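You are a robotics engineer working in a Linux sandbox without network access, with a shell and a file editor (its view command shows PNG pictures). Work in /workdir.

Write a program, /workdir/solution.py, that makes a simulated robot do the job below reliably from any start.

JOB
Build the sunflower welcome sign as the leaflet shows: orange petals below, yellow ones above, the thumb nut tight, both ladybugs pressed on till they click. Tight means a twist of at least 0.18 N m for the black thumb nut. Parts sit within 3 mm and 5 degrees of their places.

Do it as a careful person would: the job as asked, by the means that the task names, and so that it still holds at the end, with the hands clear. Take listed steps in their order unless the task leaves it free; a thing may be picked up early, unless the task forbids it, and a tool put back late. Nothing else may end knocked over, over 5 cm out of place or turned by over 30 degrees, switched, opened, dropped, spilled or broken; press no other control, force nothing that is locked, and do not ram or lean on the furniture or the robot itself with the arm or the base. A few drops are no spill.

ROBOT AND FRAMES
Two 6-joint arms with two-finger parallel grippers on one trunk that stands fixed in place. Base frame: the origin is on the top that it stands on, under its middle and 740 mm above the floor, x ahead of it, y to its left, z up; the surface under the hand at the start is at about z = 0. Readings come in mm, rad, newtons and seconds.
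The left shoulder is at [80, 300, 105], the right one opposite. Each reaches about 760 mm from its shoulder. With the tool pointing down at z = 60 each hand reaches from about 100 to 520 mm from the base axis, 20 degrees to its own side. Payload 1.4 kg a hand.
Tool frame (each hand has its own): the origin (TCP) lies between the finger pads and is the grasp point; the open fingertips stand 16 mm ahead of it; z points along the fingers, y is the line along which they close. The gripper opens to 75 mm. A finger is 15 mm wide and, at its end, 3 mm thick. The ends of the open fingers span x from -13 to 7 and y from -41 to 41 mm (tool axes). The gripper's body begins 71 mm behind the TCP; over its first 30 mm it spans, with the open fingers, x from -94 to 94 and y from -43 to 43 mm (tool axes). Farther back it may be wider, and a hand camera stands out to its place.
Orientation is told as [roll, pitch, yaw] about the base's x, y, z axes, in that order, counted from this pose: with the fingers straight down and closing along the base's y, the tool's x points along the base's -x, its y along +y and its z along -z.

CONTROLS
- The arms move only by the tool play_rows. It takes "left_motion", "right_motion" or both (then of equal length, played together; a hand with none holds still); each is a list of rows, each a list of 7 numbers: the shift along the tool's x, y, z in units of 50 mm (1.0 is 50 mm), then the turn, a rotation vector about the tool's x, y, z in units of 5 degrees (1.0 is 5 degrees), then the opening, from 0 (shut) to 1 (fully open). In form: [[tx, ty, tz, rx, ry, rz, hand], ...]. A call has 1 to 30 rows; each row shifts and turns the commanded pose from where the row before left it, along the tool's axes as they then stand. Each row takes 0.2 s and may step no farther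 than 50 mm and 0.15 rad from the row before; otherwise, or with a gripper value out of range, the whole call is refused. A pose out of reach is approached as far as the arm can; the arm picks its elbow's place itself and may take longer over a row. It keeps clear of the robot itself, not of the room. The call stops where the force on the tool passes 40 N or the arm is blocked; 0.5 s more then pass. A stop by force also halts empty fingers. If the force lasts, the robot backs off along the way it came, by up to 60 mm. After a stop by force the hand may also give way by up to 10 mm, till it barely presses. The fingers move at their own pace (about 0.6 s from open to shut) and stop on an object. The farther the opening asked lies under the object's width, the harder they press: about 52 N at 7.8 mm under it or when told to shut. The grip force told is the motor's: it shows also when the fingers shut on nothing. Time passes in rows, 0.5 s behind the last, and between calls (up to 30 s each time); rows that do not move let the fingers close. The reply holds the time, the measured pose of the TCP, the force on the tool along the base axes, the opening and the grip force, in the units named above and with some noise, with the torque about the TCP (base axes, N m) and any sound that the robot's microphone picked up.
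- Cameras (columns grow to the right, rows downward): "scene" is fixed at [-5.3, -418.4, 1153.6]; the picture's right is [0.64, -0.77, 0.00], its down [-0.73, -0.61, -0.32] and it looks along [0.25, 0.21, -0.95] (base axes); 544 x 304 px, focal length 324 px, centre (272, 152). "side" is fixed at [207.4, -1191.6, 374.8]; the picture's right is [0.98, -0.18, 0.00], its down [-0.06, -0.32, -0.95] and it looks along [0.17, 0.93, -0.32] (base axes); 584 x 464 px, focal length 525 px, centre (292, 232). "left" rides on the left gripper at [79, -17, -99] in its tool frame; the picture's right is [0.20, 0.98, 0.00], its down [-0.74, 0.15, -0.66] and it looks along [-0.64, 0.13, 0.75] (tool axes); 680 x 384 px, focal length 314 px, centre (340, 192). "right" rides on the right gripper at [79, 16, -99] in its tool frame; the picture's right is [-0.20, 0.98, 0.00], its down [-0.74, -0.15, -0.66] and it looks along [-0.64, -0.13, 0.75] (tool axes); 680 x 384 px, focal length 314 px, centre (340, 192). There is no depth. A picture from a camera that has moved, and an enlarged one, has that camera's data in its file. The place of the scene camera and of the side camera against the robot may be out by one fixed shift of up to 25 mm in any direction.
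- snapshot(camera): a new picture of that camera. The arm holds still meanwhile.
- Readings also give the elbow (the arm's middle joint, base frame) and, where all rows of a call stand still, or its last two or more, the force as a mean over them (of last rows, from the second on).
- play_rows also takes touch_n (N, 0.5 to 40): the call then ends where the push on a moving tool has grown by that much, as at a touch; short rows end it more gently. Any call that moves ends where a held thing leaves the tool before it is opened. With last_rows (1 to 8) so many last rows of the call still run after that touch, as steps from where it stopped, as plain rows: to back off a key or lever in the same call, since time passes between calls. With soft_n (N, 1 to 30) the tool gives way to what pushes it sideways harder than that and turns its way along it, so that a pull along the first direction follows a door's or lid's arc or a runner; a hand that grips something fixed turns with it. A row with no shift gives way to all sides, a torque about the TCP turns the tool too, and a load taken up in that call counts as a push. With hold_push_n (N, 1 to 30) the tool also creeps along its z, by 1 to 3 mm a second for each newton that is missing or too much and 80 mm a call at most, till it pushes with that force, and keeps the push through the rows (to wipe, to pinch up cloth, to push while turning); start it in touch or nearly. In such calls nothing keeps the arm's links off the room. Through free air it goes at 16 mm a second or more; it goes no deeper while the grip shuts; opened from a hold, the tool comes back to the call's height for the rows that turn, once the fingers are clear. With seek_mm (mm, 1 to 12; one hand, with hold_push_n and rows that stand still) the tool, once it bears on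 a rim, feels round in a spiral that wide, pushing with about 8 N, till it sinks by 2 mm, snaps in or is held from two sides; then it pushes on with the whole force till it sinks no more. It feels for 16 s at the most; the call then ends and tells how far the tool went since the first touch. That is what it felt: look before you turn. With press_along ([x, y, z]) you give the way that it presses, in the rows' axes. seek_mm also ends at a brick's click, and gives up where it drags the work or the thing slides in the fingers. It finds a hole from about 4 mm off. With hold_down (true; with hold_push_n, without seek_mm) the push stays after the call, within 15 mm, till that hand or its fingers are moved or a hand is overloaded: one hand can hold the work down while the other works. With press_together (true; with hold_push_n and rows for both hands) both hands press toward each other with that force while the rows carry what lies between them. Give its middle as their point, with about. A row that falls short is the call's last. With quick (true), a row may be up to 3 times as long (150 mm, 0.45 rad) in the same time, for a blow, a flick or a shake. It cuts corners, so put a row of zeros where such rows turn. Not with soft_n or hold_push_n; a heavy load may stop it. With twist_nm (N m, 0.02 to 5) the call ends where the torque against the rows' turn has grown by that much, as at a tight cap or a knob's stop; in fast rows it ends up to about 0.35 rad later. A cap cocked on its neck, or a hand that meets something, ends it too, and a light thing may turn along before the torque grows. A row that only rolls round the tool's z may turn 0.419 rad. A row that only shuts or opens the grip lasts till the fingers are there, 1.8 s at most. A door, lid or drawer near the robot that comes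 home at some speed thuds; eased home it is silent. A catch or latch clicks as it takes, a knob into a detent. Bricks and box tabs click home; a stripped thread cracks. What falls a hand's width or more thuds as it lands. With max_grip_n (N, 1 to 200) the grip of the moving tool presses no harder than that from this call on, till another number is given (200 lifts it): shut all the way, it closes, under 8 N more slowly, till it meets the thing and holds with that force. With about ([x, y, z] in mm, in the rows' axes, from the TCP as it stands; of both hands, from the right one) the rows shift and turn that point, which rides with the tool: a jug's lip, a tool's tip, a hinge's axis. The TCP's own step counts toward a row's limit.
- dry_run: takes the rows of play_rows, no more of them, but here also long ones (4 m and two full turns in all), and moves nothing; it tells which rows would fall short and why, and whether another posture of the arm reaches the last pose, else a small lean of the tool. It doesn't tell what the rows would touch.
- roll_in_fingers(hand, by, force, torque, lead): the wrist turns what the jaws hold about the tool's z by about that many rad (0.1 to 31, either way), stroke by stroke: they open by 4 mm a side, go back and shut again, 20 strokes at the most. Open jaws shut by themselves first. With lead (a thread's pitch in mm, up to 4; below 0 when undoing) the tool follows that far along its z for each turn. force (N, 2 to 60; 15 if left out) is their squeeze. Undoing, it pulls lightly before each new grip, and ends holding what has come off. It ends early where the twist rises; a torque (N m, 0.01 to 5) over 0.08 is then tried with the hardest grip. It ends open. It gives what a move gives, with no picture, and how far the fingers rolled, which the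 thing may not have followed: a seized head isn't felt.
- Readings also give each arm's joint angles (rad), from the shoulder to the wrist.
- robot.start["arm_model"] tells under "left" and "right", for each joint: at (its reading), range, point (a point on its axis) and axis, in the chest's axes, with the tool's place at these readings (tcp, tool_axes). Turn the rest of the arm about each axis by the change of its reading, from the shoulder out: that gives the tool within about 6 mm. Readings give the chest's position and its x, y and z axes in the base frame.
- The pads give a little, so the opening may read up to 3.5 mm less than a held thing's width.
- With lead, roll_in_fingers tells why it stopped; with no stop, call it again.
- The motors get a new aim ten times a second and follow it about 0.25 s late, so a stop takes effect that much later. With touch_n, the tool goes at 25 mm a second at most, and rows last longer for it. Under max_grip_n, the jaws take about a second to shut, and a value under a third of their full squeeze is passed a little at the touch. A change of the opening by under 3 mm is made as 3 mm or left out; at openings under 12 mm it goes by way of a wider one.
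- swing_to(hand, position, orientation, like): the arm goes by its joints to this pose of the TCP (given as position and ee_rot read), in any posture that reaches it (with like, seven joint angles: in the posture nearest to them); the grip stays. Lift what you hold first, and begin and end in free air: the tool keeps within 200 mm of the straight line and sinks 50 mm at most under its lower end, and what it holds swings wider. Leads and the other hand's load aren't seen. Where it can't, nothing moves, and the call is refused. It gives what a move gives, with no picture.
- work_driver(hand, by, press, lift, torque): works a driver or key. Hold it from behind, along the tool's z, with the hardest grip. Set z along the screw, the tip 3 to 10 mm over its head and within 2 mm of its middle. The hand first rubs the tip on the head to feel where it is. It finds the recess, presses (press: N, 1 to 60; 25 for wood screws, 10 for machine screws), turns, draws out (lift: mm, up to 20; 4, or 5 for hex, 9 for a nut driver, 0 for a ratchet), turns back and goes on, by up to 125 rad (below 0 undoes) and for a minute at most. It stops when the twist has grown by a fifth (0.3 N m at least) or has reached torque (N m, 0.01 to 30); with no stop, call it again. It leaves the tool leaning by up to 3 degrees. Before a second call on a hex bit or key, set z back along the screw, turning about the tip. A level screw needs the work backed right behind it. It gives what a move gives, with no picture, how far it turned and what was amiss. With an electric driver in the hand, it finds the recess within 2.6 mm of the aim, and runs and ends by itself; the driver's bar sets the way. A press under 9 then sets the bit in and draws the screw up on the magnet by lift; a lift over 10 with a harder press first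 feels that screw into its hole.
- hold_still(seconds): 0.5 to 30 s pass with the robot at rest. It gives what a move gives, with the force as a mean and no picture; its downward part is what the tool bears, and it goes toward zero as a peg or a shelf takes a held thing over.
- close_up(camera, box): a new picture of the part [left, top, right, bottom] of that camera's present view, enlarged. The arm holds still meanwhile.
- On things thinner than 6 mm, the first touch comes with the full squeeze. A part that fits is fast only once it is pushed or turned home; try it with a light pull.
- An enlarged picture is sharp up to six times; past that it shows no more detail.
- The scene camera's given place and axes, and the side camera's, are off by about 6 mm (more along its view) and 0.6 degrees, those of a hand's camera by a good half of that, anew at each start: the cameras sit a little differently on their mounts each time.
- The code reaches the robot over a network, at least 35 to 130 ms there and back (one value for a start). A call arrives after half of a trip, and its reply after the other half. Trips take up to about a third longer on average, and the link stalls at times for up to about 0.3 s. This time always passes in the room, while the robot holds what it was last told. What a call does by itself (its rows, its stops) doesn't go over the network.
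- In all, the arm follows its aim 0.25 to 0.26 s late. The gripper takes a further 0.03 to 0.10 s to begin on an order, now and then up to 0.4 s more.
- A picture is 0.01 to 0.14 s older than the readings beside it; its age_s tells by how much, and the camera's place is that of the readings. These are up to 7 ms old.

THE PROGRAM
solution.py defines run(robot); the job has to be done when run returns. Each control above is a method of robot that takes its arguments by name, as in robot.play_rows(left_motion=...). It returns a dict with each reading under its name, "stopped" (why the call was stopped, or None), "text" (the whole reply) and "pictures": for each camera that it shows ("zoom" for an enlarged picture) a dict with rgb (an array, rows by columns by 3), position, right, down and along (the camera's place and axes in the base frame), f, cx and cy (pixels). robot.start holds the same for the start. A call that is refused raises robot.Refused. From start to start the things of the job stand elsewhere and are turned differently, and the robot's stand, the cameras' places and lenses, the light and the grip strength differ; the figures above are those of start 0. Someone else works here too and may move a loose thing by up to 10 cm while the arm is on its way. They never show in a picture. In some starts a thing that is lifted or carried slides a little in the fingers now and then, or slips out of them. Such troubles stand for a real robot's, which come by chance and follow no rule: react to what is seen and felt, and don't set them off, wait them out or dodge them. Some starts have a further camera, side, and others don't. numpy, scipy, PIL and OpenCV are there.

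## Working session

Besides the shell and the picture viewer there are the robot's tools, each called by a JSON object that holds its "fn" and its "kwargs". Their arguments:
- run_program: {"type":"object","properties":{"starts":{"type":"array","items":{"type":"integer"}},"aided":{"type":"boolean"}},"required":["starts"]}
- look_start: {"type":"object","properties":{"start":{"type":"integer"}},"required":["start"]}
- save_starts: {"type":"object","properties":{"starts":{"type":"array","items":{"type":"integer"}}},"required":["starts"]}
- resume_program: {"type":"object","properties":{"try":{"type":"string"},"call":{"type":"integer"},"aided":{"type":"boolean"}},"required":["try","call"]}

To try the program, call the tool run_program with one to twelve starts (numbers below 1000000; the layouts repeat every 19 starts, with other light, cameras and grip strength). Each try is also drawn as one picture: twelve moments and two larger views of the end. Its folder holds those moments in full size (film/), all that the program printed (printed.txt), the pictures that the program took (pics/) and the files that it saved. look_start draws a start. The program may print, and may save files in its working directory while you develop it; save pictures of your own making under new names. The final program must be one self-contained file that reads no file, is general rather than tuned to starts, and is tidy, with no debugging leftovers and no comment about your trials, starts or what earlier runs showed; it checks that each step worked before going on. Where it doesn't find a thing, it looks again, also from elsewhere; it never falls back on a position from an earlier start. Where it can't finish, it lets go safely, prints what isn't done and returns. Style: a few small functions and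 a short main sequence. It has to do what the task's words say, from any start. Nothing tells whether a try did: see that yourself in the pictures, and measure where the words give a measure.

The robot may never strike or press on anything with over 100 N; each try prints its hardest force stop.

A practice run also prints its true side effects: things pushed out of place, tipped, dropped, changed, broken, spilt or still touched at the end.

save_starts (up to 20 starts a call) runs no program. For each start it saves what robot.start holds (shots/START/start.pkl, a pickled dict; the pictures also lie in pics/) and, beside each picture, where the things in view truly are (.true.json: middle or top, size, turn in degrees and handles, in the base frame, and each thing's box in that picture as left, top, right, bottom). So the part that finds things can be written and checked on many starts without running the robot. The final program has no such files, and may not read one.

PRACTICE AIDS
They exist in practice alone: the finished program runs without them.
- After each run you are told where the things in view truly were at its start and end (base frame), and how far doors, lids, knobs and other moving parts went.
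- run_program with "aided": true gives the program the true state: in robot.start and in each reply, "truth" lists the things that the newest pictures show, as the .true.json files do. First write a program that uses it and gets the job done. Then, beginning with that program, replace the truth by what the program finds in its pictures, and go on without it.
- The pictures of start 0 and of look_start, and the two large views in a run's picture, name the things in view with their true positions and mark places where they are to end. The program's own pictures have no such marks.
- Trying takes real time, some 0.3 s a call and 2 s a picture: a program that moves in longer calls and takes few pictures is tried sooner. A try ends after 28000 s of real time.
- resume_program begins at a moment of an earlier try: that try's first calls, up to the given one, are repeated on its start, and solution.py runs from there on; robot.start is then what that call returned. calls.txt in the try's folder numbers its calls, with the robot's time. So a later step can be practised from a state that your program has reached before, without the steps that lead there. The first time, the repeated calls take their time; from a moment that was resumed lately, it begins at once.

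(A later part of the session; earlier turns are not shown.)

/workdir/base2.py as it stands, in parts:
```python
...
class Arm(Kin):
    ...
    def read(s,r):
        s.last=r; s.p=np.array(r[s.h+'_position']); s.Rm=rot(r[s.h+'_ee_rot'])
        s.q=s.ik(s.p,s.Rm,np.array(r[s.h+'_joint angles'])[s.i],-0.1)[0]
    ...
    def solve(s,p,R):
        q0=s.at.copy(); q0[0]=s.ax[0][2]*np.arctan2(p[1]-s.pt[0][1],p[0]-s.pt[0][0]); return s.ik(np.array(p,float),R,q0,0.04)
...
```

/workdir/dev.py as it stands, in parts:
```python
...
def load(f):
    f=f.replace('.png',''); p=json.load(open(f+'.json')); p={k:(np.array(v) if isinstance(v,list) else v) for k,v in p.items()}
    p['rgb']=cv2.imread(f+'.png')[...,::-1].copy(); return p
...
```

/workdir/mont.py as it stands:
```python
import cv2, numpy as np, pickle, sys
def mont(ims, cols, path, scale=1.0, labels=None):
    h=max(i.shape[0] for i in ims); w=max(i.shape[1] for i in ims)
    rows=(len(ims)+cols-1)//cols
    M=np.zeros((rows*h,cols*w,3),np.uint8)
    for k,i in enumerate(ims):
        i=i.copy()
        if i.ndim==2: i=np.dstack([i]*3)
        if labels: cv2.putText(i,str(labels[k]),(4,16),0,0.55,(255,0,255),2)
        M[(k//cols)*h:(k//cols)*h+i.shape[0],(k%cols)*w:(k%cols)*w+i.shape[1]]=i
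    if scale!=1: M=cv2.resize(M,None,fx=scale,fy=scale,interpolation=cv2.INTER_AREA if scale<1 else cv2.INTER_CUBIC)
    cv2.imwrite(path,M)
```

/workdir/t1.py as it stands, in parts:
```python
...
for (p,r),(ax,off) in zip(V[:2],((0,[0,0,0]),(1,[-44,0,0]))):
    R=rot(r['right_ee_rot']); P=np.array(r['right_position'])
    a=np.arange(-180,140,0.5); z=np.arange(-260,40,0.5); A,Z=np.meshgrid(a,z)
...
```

View /workdir/tmp/a.png

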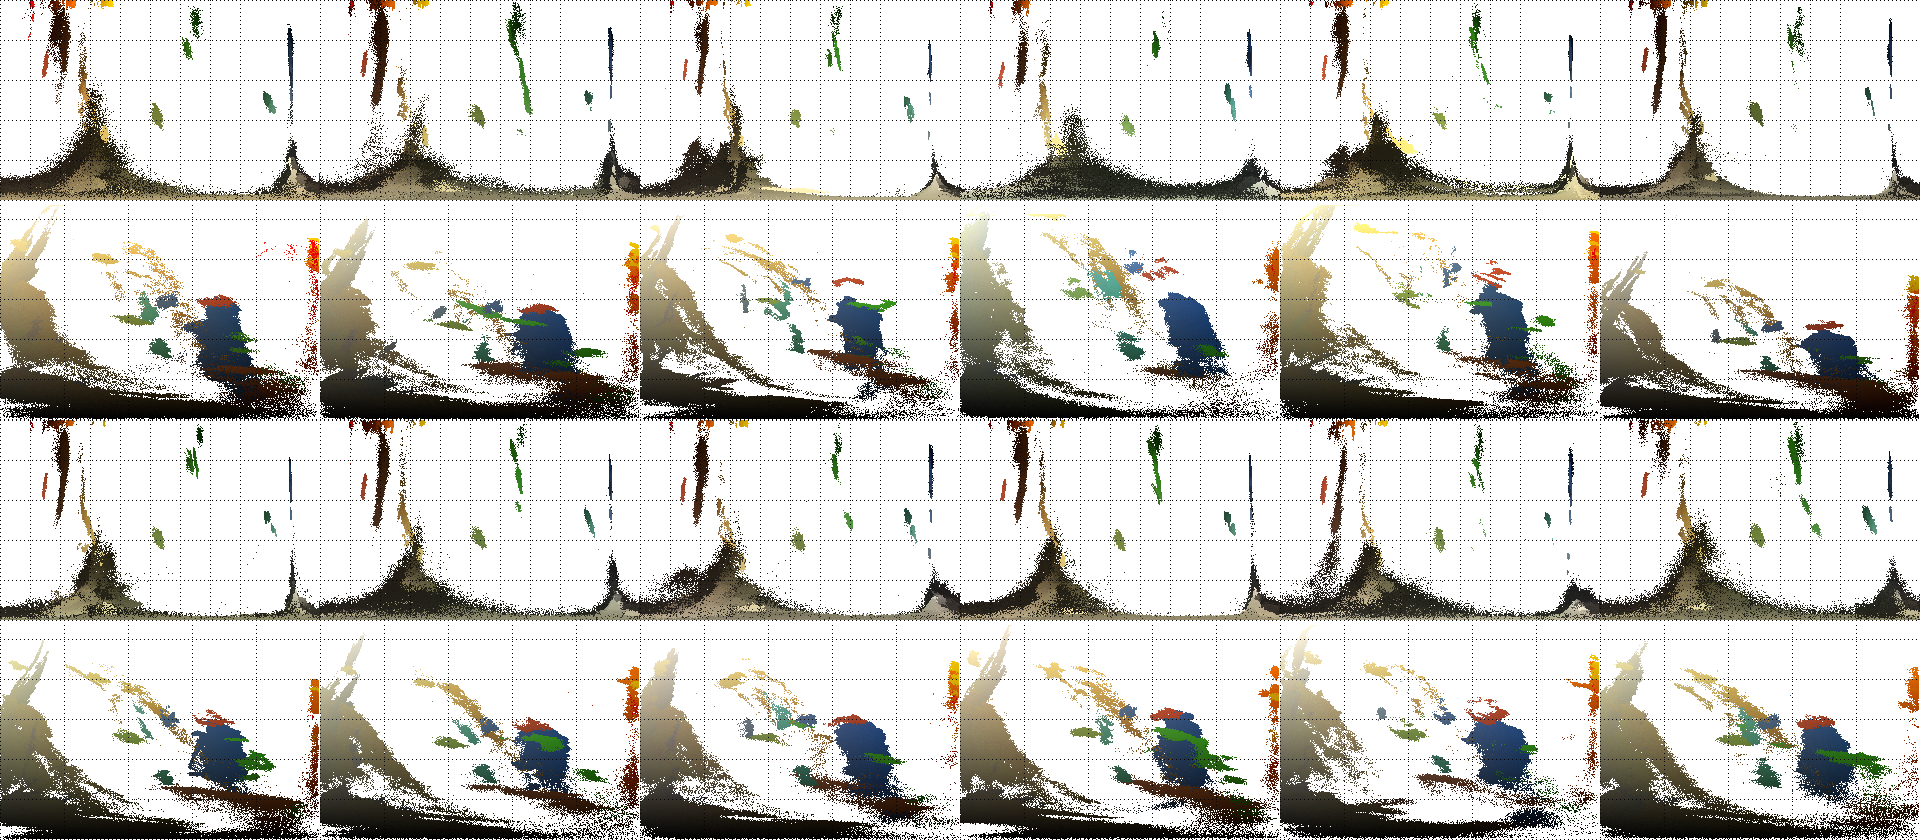

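```bash
mkdir -p /workdir/src; cd /workdir/src; cat > a_shapes.py <<'E'
"""Builds the sunflower welcome sign.

Lengths are in mm, angles in rad; a pose is a 4x4 matrix, in the base frame unless said otherwise.
The things are found by colour and then measured by laying their outlines on the edges in a hand
camera's picture. A held part and its place are measured in the same picture, so the errors of the
arm's readings drop out.
"""
from collections import namedtuple

import cv2
import numpy as np
from numpy import pi
from numpy.linalg import inv, norm
from scipy.ndimage import gaussian_filter1d
from scipy.optimize import least_squares
from scipy.spatial import ConvexHull
from scipy.spatial.transform import Rotation


class Setback(Exception):
    """A step went wrong and has to be tried afresh."""


# ---------------------------------------------------------------- poses (single or stacked)

def pose(x=0, y=0, z=0, rx=0, ry=0, rz=0):
    """The pose with this origin and this rotation vector."""
    v = np.stack(np.broadcast_arrays(x, y, z, rx, ry, rz), -1).astype(float)
    T = np.zeros(v.shape[:-1] + (4, 4))
    turns = Rotation.from_rotvec(v[..., 3:].reshape(-1, 3))
    T[..., :3, :3] = turns.as_matrix().reshape(T[..., :3, :3].shape)
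    T[..., :3, 3], T[..., 3, 3] = v[..., :3], 1
    return T


def frame(origin, axes):
    """The pose with this origin and these x, y and z axes."""
    return pose(*origin, *Rotation.from_matrix(np.transpose(axes)).as_rotvec())


def twist(T):
    """The origin and the rotation vector of a pose."""
    turns = Rotation.from_matrix(T[..., :3, :3].reshape(-1, 3, 3)).as_rotvec()
    return np.concatenate([T[..., :3, 3], turns.reshape(T[..., :3, 3].shape)], -1)


def carry(T, points):
    """Points given in the frame T, in the frame that T is given in."""
    return points @ T[..., :3, :3].swapaxes(-1, -2) + T[..., None, :3, 3]


def apart(A, B):
    """The distance and the angle between two poses."""
    step = twist(inv(A) @ B)
    return norm(step[..., :3], axis=-1), norm(step[..., 3:], axis=-1)


def grid(*axes):
    """All combinations of the values, one flat array for each list of values."""
    return [values.ravel() for values in np.meshgrid(*axes, indexing='ij')]


# ---------------------------------------------------------------- shapes

class Solid:
    """A convex piece of a thing. Its edges are kept as samples of five vectors:
    the point, the edge's direction, the two faces' normals and (length, 0, 0)."""

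    def __init__(self, colour, corners):
        self.colour, self.corners = colour, np.array(corners, float)
        hull = ConvexHull(self.corners)
        self.planes = np.unique(hull.equations.round(4), axis=0)
        self.centre = self.corners.mean(0)
        self.radius = norm(self.corners - self.centre, axis=1).max()
        face, side = grid(np.arange(hull.nsimplex), range(3))
        faces = hull.equations[[face, hull.neighbors[face, side]], :3]
        a, b = (self.corners[hull.simplices[face, (side + k) % 3]] for k in (1, 2))
        length = norm(b - a, axis=1)
        crease = (face < hull.neighbors[face, side]) & (norm(faces[0] - faces[1], axis=1) > 1e-3)
        count = np.ceil(length / 2).astype(int) * crease * bool(colour)
        edge = np.repeat(np.arange(len(face)), count)
        along = (np.arange(len(edge)) - (count.cumsum() - count)[edge] + 0.5) / count[edge]
        step = (b - a)[edge] / count[edge, None]
        self.edges = np.stack([a[edge] + (b - a)[edge] * along[:, None], step, *faces[:, edge]], 1)


def box(colour, x, y, z, at=pose()):
    return Solid(colour, carry(at, np.column_stack(grid(x, y, z))))


def lathe(colour, profile, sides=12, at=pose()):
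    """A turned piece; the profile lists (radius, height)."""
    angles = np.arange(sides) * 2 * pi / sides
    corners = [(r * np.cos(a), r * np.sin(a), z) for r, z in profile for a in angles]
    return Solid(colour, carry(at, np.array(corners)))


def blade(colour, length, half_widths):
    """A petal or a leaf, its tip towards +x."""
    stations = np.array([0, .06, .12, .2, .3, .4, .5, .6, .7, .8, .9, 1]) - 0.5
    return Solid(colour, [(s * (length - 2 * bevel), sign * (w - bevel), z)
                          for bevel, z in ((0.9, 0), (0, 0.9), (0, 10.7), (0.3, 11))
                          for s, w in zip(stations, half_widths) for sign in (1, -1)])


def peg(at):
    return lathe('wood', [(3, 0), (3, 8.2), (2.3, 9.5)], at=at)


def fingers(width):
    """Both fingers in the tool's frame; a section is (z, far x, inner y, outer y)."""
    sections = [(15.6, -4, -0.2, 2.8), (-10.7, -28.2, 0.7, 7.4), (-35, -50.6, 2.4, 17.6)]
    return [Solid('black', [(x, sign * (width / 2 + y), z) for z, far, inner, outer in pair
                            for x, y in ((7, inner), (7, outer), (far, inner), (far, inner + 2))])
            for sign in (1, -1) for pair in (sections[:2], sections[1:])]


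def gripper_body(width):
    """What lies behind the fingers, in the tool's frame."""
    roots = [box(None, (-98, 8), (sign * width / 2, sign * (width / 2 + 33)), (-70, -33))
             for sign in (1, -1)]
    return roots + [box(None, (-94, 12), (-45, 45), (-85, -56))]


SIXTHS = pose(rz=np.arange(6) * pi / 3)
FLOWER = pose(x=-56)
POST = FLOWER @ pose(rz=pi / 6)
TALL_PEGS = [pose(109.86, sign * 69.73, rz=sign * pi / 10) for sign in (1, -1)]

# turns: the headings in which a kind looks different. grip: its width between the fingers, and
# x and z of the fingertips on it. entry: how far it goes down over its pegs.
Kind = namedtuple('Kind', 'name colour solids turns grip entry', defaults=(None, None))
ALL_ROUND = np.arange(72) * pi / 36

BOARD = Kind('board', 'blue', [
    Solid('blue', [(sx * (166 + r * np.cos(a)), sy * (103.5 + r * np.sin(a)), z)
                   for r, z in ((12.8, 0), (14, 1.2), (14, 14.8), (12.8, 16))
                   for a in np.linspace(0, pi / 2, 7) for sx in (1, -1) for sy in (1, -1)]),
    lathe('wood', [(9.3, 16), (9.3, 64.5), (8.5, 66)], 6, POST),
    lathe(None, [(3, 66), (3, 78)], at=POST),
    *[peg(FLOWER @ sixth @ pose(r, 0, 16)) for sixth in SIXTHS for r in (34, 51)],
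    *[piece for at in TALL_PEGS for piece in (
        peg(at @ pose(-28, 0, 16)), lathe('wood', [(4.55, 16), (4.55, 27)], at=at),
        lathe('wood', [(3.1, 27), (3.1, 34), (2.1, 35.6)], at=at))]], ALL_ROUND[:36])
ORANGE = Kind('orange petal', 'orange', [blade('orange', 91.5, [
    7.33, 11.27, 14.44, 17.97, 21.08, 22.48, 22.19, 20.33, 16.97, 12.43, 7.08, 1.27])],
    ALL_ROUND, (45, -5, 2), 9.5)
YELLOW = Kind('yellow petal', 'yellow', [blade('yellow', 82.3, [
    7.5, 11.33, 14.51, 18.14, 21.32, 22.89, 22.57, 20.64, 17.21, 12.64, 7.2, 1.34])],
    ALL_ROUND, (45.5, -4.5, 2), 9.5)
LEAF = Kind('leaf', 'green', [blade('green', 87.8, [
    7.26, 11.37, 14.74, 18.53, 21.78, 23.3, 23.08, 21.08, 17.6, 12.83, 7.26, 1.17])],
    ALL_ROUND, (46.5, -5, 2), 19.6)
STAR = Kind('star plate', 'wood', [
    lathe('wood', [(30.6, 0), (30.6, 6)], 32), lathe(None, [(17.6, 6), (17.6, 17)], 24),
    *[box('wood', (20, 69.8), (-6.8, 6.8), (0, 6), sixth) for sixth in SIXTHS],
    *[peg(sixth @ pose(r, 0, 6)) for sixth in SIXTHS for r in (34, 51)]],
    ALL_ROUND[:12], (35, 0, 8), 39)
DISC = Kind('seed disc', 'brown', [
    lathe('brown', [(55.5, 0), (56, 0.5), (56, 9.1), (54.1, 11)], 48),
    lathe(None, [(24, 11), (24, 22)], 24)], [0], (48, 0, 13), 22)
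NUT = Kind('thumb nut', 'black', [
    lathe('black', [(14.6, 0), (16, 1.4), (16, 12.6), (14.6, 14)], 24)], [0], (32, 0, 3), 12)
BUG = Kind('ladybug', 'red', [lathe('red', [(11.3, 0)] + [
    (11.3 * np.cos(a), 7.6 + 8.3 * np.sin(a)) for a in np.linspace(0, 1.45, 6)], 24)],
    [0], (22.6, 0, 1.5), 8.6)
PARTS = (DISC, STAR, ORANGE, YELLOW, LEAF, BUG, NUT)
# The leaflet's frame lies under the middle of its lower edge, x pointing to its back.
SHEET = pose(ry=0.58)
LEAFLET = Kind('leaflet', 'blue', [
    Solid(None, [(x, y, z) for x, z in ((0, 0), (175, 267), (200, 0)) for y in (-220, 220)]),
    *[box('blue', (-1, 0), y, z, SHEET) for y, z in (
        ((45, 165), (18, 80)), ((-160, -55), (15, 85)))]], ALL_ROUND[:9] - pi / 9)


class Thing:
    def __init__(self, kind, T):
        self.kind, self.T = kind, T
        self.support = 0    # the share of its outline that was found in the last picture
        self.edges = 0      # the length of that outline in pixels


def nearby(things, distance):
    """Each solid of the things with the pose of its thing, and with the rays or points close to it.
    distance(centre) tells how far each ray or point lies from that centre."""
    for thing in things:
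        for solid in thing.kind.solids:
            close = np.flatnonzero(distance(carry(thing.T, solid.centre[None])[0]) < solid.radius)
            if len(close):
                yield solid.planes @ inv(thing.T), close


def hidden(points, eye, things):
    """Whether each point is hidden from the eye by one of the things."""
    rays = (eye - points) / norm(eye - points, axis=1)[:, None]
    result = np.zeros(len(points), bool)

    def distance(centre):
        return np.sqrt(np.abs((eye - centre) @ (eye - centre) - (rays @ (eye - centre)) ** 2))

    for planes, close in nearby(things, distance):
        height = points[close] @ planes[:, :3].T + planes[:, 3] + 0.25
        climb = (eye - points[close]) @ planes[:, :3].T + 1e-9
        enter = np.where(climb < 0, -height / climb, 0).max(1)
        result[close] |= enter < np.where(climb > 0, -height / climb, 1).min(1)
    return result


def clearance(points, things, enough=60):
    """How far each point lies from the table and the things, as far as that is under enough."""
    flat = points.reshape(-1, 3)
    result, square = np.minimum(flat[:, 2], enough), (flat ** 2).sum(1)

    def distance(centre):
        return np.sqrt(np.abs(square - flat @ (2 * centre) + centre @ centre)) - enough

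    for planes, close in nearby(things, distance):
        gap = (flat[close] @ planes[:, :3].T + planes[:, 3]).max(1)
        result[close] = np.minimum(result[close], gap)
    return result.reshape(points.shape[:-1])


E
cat > b_vision.py <<'E'
# ---------------------------------------------------------------- pictures

CELL = 2                                     # mm in one cell of the table's map
CORNER = np.array([-80, -980])               # x and y of its first cell
CELLS = np.column_stack([*grid(CORNER[0] + CELL * np.arange(450),
                               CORNER[1] + CELL * np.arange(800)), np.zeros(450 * 800)])


def table_colour(rgb):
    """The colour cast of a picture, taken from its pale pixels."""
    pixels = rgb[::4, ::4].reshape(-1, 3).astype(float)
    low, high = pixels.min(1), pixels.max(1)
    pale = pixels[(low > high / 2) & (high > 75) & (high < 245)]
    return np.median(pale / pale[:, 1:2], 0)


def colour_masks(rgb, cast):
    smooth = cv2.GaussianBlur(rgb, (0, 0), 0.6) / (255 * cast).astype(np.float32)
    h, s, v = cv2.split(cv2.cvtColor(smooth, cv2.COLOR_RGB2HSV))
    h = (h + 30) % 360 - 30
    masks = {'blue': (h > 195) & (h < 245) & (s > 0.42) & (v > 0.07),
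             'green': (h > 75) & (h < 140) & (s > 0.42) & (v > 0.07),
             'red': (h < 12) & (s > 0.6) & (v > 0.18),
             'orange': (h > 12) & (h < 35) & (s > 0.8) & (v > 0.25),
             'yellow': (h > 35) & (h < 65) & (s > 0.8) & (v > 0.22),
             'wood': (h > 27) & (h < 55) & (s > 0.55 - 0.4 * v) & (s < 0.88) & (v > 0.27),
             'brown': (h > 0) & (h < 32) & (s > 0.42) & (v > 0.05) & (v < 0.42),
             'black': (v < 0.07) | (v < 0.2) & (s < 0.42)}
    return {name: mask.astype(np.uint8) for name, mask in masks.items()}


def nominal_camera(picture):
    return frame(picture['position'], [picture['right'], picture['down'], picture['along']])


class View:
    """A picture, with the pose of its camera."""

    def __init__(self, picture, camera, cast):
        self.rgb, self.camera = picture['rgb'].astype(np.float32), camera
        self.f, self.middle = picture['f'], np.array([picture['cx'], picture['cy']]) - 0.5
        self.size = np.array(self.rgb.shape[1::-1])
        self.masks = colour_masks(self.rgb, cast)

    def project(self, points):
        local = carry(inv(self.camera), points)
        return self.f * local[..., :2] / np.maximum(local[..., 2:], 1) + self.middle

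    def shows(self, pixels):
        return ((pixels > 3) & (pixels < self.size - 4)).all(-1)

    def sample(self, image, pixels):
        pixels = np.clip(pixels, -1, self.size).astype(np.float32)
        return cv2.remap(image, pixels, None, cv2.INTER_LINEAR, borderMode=cv2.BORDER_REPLICATE)

    def open_cells(self, blockers, within):
        """The cells of the table's map that the picture shows."""
        eye = self.camera[:3, 3]
        cells = CELLS.reshape(450, 800, 3)[::2, ::2].reshape(-1, 3)
        shown = self.shows(self.project(cells)) & (norm(cells - eye, axis=1) < within)
        shown[shown] = ~hidden(cells[shown], eye, blockers)
        shown = cv2.erode(shown.reshape(225, 400).astype(np.uint8), np.ones((3, 3)))
        return shown.repeat(2, 0).repeat(2, 1) > 0

    def shadow(self, kind, T):
        """For each solid, the outline of the cells that it hides."""
        eye = self.camera[:3, 3]
        for solid in kind.solids:
            if solid.colour == kind.colour:
                rays = carry(T, solid.corners) - eye
                cells = (eye[:2] - rays[:, :2] * eye[2] / rays[:, 2:] - CORNER) / CELL
                yield cv2.convexHull(np.int32(cells[:, ::-1] * 16))[:, 0]


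def paint(outlines):
    """Outlines (in sixteenths of a cell) as a small mask, and the cell of its corner."""
    outlines = list(outlines)
    corner = np.vstack(outlines).min(0) // 16
    mask = np.zeros((np.vstack(outlines).max(0) // 16 - corner + 2)[::-1], np.float32)
    for outline in outlines:
        cv2.fillConvexPoly(mask, outline - 16 * corner, 1, shift=4)
    return mask, corner[::-1]


def window(image, corner, size):
    """A piece of the table's map, with zeros beyond its border."""
    shift = np.float32([[1, 0, -corner[1]], [0, 1, -corner[0]]])
    return cv2.warpAffine(image, shift, tuple(int(n) for n in size[::-1]), flags=cv2.INTER_NEAREST)


def best_match(view, kind, votes, cell, height):
    """The pose near this cell at which the kind covers the most votes, and their share."""
    eye = view.camera[:3, 3]
    top = max(solid.centre[2] for solid in kind.solids if solid.colour == kind.colour) + height
    place = eye[:2] + (CORNER + CELL * cell - eye[:2]) * (1 - top / eye[2])
    reach, best = int(kind.solids[0].radius * 0.7 / CELL) + 2, (0, None)
    for turn in kind.turns:
        mask, corner = paint(view.shadow(kind, pose(*place, height, rz=turn)))
        area = window(votes, corner - reach, np.array(mask.shape) + 2 * reach)
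        _, share, _, at = cv2.minMaxLoc(cv2.matchTemplate(area, mask, cv2.TM_CCORR) / mask.sum())
        if share > best[0]:
            shift = (np.array(at[::-1]) - reach) * CELL * (1 - top / eye[2])
            best = share, pose(*(place + shift), height, rz=turn)
    return best


def find(view, kind, shown, least=0.4, height=0):
    """The things of a kind that lie flat in the shown cells, roughly; their cells are struck off."""
    pixels = view.project(CELLS.reshape(450, 800, 3)) if not hasattr(view, 'pixels') else view.pixels
    view.pixels = pixels
    own = view.sample(view.masks[kind.colour], pixels)
    own = cv2.morphologyEx(own, cv2.MORPH_CLOSE, np.ones((4, 4))) * shown
    count, _, stats, middles = cv2.connectedComponentsWithStats(own)
    found, smallest = [], least * kind.solids[0].radius ** 2 / CELL ** 2 / (8 if kind is LEAFLET else 1)
    for blob in 1 + np.argsort(-stats[1:, cv2.CC_STAT_AREA])[:16]:
        for _ in range(3 if stats[blob, cv2.CC_STAT_AREA] > smallest else 0):
            votes = np.float32(2.0 * own - 1) * shown
            share, T = best_match(view, kind, votes, middles[blob, ::-1], height)
            if share < least:
                break
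            found.append(Thing(kind, T))
            found[-1].support = share
            for outline in view.shadow(kind, T):
                cv2.fillConvexPoly(shown.view(np.uint8), outline, 0, shift=4)
    return found


class Slack:
    """A freedom to move about a centre that some things share, and how far it is likely used."""

    def __init__(self, centre, spread, things):
        self.centre, self.spread, self.things = centre, np.array(spread, float), things
        self.used = np.zeros(6)

    def move(self, step):
        self.used += step
        motion = self.centre @ pose(*step) @ inv(self.centre)
        for thing in self.things:
            thing.T = motion @ thing.T


def outline(view, thing, scene):
    """The thing's outline as far as it is in sight: for each sample the point in the thing's
    frame, the pixel, the outward normal there, the length in pixels and the colour."""
    solids = thing.kind.solids
    edges = np.concatenate([solid.edges for solid in solids])
    colours = np.concatenate([np.full(len(solid.edges), solid.colour) for solid in solids])
    sight = (inv(thing.T) @ view.camera)[:3, 3] - edges[:, 0]
    keep = (edges[:, 2:] @ sight[..., None]).prod((1, 2)) < 0
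    keep[keep] = view.shows(view.project(carry(thing.T, edges[keep, 0])))
    keep[keep] = ~hidden(carry(thing.T, edges[keep, 0]), view.camera[:3, 3], scene)
    point, step, left, right = edges[keep].swapaxes(0, 1)
    pixel, ahead, out = view.project(carry(thing.T, np.array(
        [point, point + step / 10, point + (left + right) / 10])))
    normal = (ahead - pixel)[:, ::-1] * [10, -10]
    length = norm(normal, axis=1) + 1e-9
    normal *= (np.sign((normal * (out - pixel)).sum(1)) / length)[:, None]
    return point, pixel, normal, length, colours[keep]


def edge_offsets(view, pixel, normal, colours, reach):
    """How far out along each normal the colour ends, in pixels; nan where it does not."""
    steps = np.arange(-reach - 3, reach + 3.1, 0.5)
    lines = pixel[:, None] + normal[:, None] * steps[:, None]
    slope = norm(gaussian_filter1d(view.sample(view.rgb, lines), 1.5, axis=1, order=1), axis=2)
    own = np.zeros(slope.shape)
    for colour in set(colours):
        own[colours == colour] = view.sample(view.masks[colour], lines[colours == colour])
    peak = (slope >= np.roll(slope, 1, 1)) & (slope >= np.roll(slope, -1, 1))
    score = slope * peak * np.roll(own, 4, 1) * (1 - np.roll(own, -4, 1))
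    score *= (np.abs(steps) <= reach) / (1 + (steps / reach) ** 2)
    rows, best = np.arange(len(pixel)), np.clip(score.argmax(1), 1, len(steps) - 2)
    a, b, c = (slope[rows, best + k] for k in (-1, 0, 1))
    offset = steps[best] + 0.25 * (a - c) / (a - 2 * b + c - 1e-9)
    return np.where(score[rows, best] > 1.5, offset, np.nan)


def fit(view, things, blockers, slacks, reaches):
    """Uses the slacks to lay the things' outlines on the picture's edges, which are sought within
    each of the reaches (pixels) in turn."""
    for reach in reaches:
        matches = []
        for thing in things:
            point, pixel, normal, length, colours = outline(view, thing, things + blockers)
            thing.edges, thing.support = length.sum(), 0
            if len(point):
                offset = edge_offsets(view, pixel, normal, colours, reach)
                thing.support = length[np.abs(offset) < 1.2].sum() / thing.edges
                ok = ~np.isnan(offset)
                target = (pixel * normal).sum(1) + offset
                matches.append((thing, point[ok], normal[ok], target[ok], length[ok]))
        for tolerance in (reach / 2, reach / 3, reach / 4):
            adjust(view, matches, slacks, tolerance)


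def adjust(view, matches, slacks, tolerance):
    """One robust least-squares step of the slacks."""
    stiffness = np.concatenate([slack.spread for slack in slacks]) ** -2
    A, b = np.diag(stiffness), stiffness * np.concatenate([slack.used for slack in slacks])
    for thing, point, normal, target, length in matches:
        points = carry(thing.T, point)
        miss, *moved = (view.project(points + 0.01 * np.eye(4, 3, -1)[:, None]) * normal).sum(2) - target
        slope = (np.array(moved) - miss).T / 0.01
        J = np.zeros((len(miss), len(slacks), 6))
        for k, slack in enumerate(slacks):
            if thing in slack.things:
                lever, local = carry(inv(slack.centre), points), slope @ slack.centre[:3, :3]
                J[:, k] = np.hstack([local, np.cross(lever, local)])
        J = J.reshape(len(miss), len(b))
        weight = np.minimum(length, 4) / 2 / (1 + (miss / tolerance) ** 2) ** 2
        A, b = A + J.T @ (J * weight[:, None]), b + J.T @ (miss * weight)
    for slack, step in zip(slacks, -np.linalg.solve(A, b).reshape(-1, 6)):
        slack.move(step)


E
cd ..; cat > t4.py <<'E'
import time,sys
exec(open('src/a_shapes.py').read()); exec(open('src/b_vision.py').read())
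import pickle,json
from mont import mont
def draw(view,things,im=None,col=(255,255,0),sc=1,scene=None):
    im=cv2.resize(view.rgb[...,::-1].astype(np.uint8),None,fx=sc,fy=sc) if im is None else im
    for t in things:
        for p in outline(view,t,scene or [t])[1]: cv2.circle(im,tuple(int(x) for x in (p+.5)*sc),0,col,-1)
    return im
if __name__=='__main__':
  ims=[]
  for i in range(12):
    V,_=pickle.load(open(f'runs/015_start{i}/views.pkl','rb')); p=V[-1][1]; t0=time.time()
    v=View(p,nominal_camera(p),table_colour(p['rgb'])); shown=v.open_cells([],3000)
    b=find(v,BOARD,shown)[:1]; l=find(v,LEAFLET,shown)[:1]
    shown&=v.open_cells(b+l,3000)
    th=[t for k in PARTS for t in find(v,k,shown)]
    print(i,round(time.time()-t0,1),[(twist(t.T)[[0,1,5]]*[1,1,57.3]).round().tolist()+[round(t.support,2)] for t in b+l],[sum(t.kind is k for t in th) for k in PARTS])
    ims.append(draw(v,b+l+th))
  mont(ims,3,'tmp/a.png',1.15)
E
python t4.py
```

```text
0 1.5 [[333.0, -246.0, 0.0, 0.86]] [1, 1, 6, 0, 1, 2, 10]
1 1.3 [[269.0, -314.0, 90.0, 0.91]] [1, 1, 6, 0, 1, 0, 21]
2 0.9 [[330.0, -334.0, 90.0, 0.92]] [1, 1, 1, 0, 2, 0, 15]
3 0.9 [[333.0, -113.0, 90.0, 0.9]] [1, 0, 0, 0, 2, 0, 12]
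4 1.4 [[320.0, -302.0, 90.0, 0.95]] [1, 1, 6, 6, 2, 2, 9]
5 1.3 [[312.0, -326.0, 95.0, 0.89]] [1, 1, 6, 5, 2, 1, 13]
6 1.4 [[293.0, -211.0, 90.0, 0.89]] [1, 1, 6, 6, 1, 1, 13]
7 0.9 [[314.0, -219.0, 90.0, 0.92]] [1, 1, 0, 0, 2, 0, 15]
8 1.0 [[317.0, -334.0, 90.0, 0.94]] [0, 1, 5, 0, 2, 2, 14]
9 1.0 [[338.0, -221.0, 90.0, 0.89]] [1, 1, 6, 6, 1, 1, 17]
10 1.0 [[329.0, -313.0, 90.0, 0.95]] [0, 1, 6, 0, 2, 0, 16]
11 1.1 [[300.0, -162.0, 90.0, 0.94]] [1, 1, 6, 3, 2, 2, 18]
```

View /workdir/tmp/a.png

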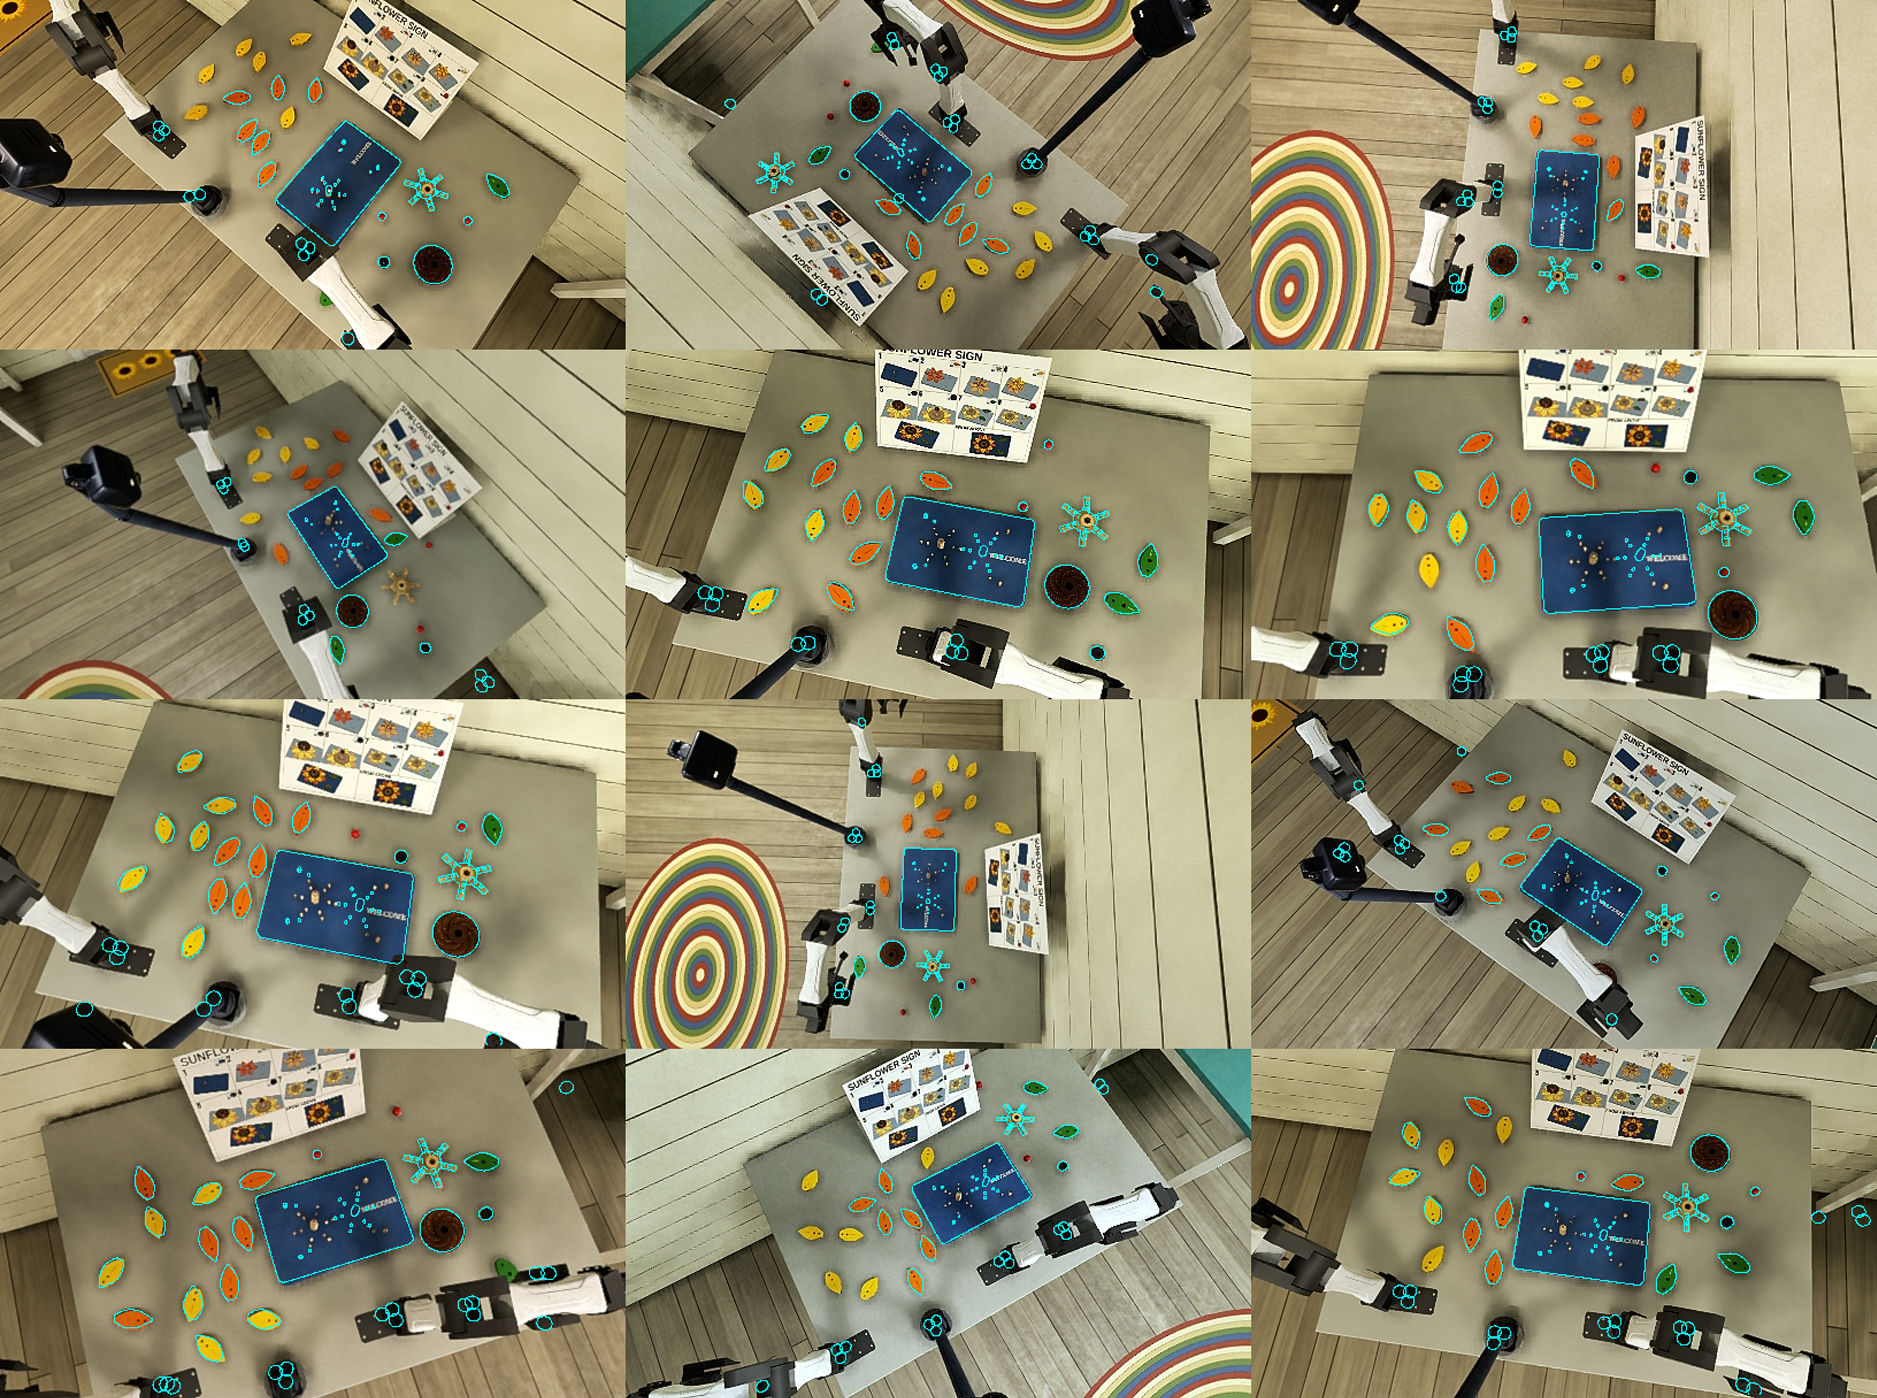

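```bash
cd /workdir; cat > t5.py <<'E'
from t4 import *
def find_leaflet(view,W=220,tilt=.58,top=130):
    SHEET=pose(ry=tilt)
    y, z = np.linspace(-W+10, W-10, 15), np.linspace(15, top, 7)
    inside=carry(SHEET,np.array([(0,a,7) for a in y]+[(0,s*(W-7),b) for s in(1,-1) for b in z]))
    outside=np.r_[[(-9,a,0) for a in y],carry(SHEET,np.array([(0,s*(W+7),b) for s in(1,-1) for b in z]))]
    x,y,t=grid(np.arange(420,800,5),np.arange(-550,250,7),np.arange(-.35,.36,.035))
    T=pose(x,y,rz=t); L=np.log(view.rgb.min(2)+20)
    def s(P):
        u=np.clip(view.project(carry(T,P)).round().astype(int),0,view.size-1); return L[u[...,1],u[...,0]]
    sc=np.clip(s(inside)-s(outside),-.3,.3).mean(1); return T[sc.argmax()],sc.max()
ims=[]
for i in range(12):
    V,_=pickle.load(open(f'runs/015_start{i}/views.pkl','rb')); p=V[-1][1]; t0=time.time()
    v=View(p,nominal_camera(p),table_colour(p['rgb']))
    T,sc=find_leaflet(v); print(i,(twist(T)[[0,1,5]]*[1,1,57.3]).round(),round(sc,2),round(time.time()-t0,1),[round(float(find_leaflet(v,W)[1]),2) for W in(210,215,225)] if i<5 else '')
    im=v.rgb[...,::-1].astype(np.uint8).copy(); cv2.polylines(im,[v.project(carry(T@pose(ry=.58),np.array([(0,-220,0),(0,220,0),(0,220,320),(0,-220,320)]))).astype(np.int32)],True,(255,0,255)); ims.append(im)
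mont(ims,4,'tmp/a.png',.85)
E
python t5.py
```

```text
0 [ 625. -151.   -2.] 0.3 1.4 [0.25, 0.3, 0.23]
1 [ 555. -298.   -2.] 0.28 1.0 [0.25, 0.3, 0.23]
2 [ 595. -277.    2.] 0.3 0.9 [0.25, 0.3, 0.23]
3 [600. -88.  -2.] 0.3 1.2 [0.29, 0.3, 0.29]
4 [ 595. -221.    2.] 0.27 1.2 [0.27, 0.3, 0.23]
5 [ 615. -305.    0.] 0.3 1.1 
6 [ 605. -207.    0.] 0.3 0.9 
7 [ 575. -242.    2.] 0.27 0.9 
8 [ 625. -382.   -2.] 0.3 1.0 
9 [ 595. -186.    2.] 0.29 1.3 
10 [ 595. -298.    2.] 0.28 1.0 
11 [ 610. -179.    0.] 0.29 1.0 
```

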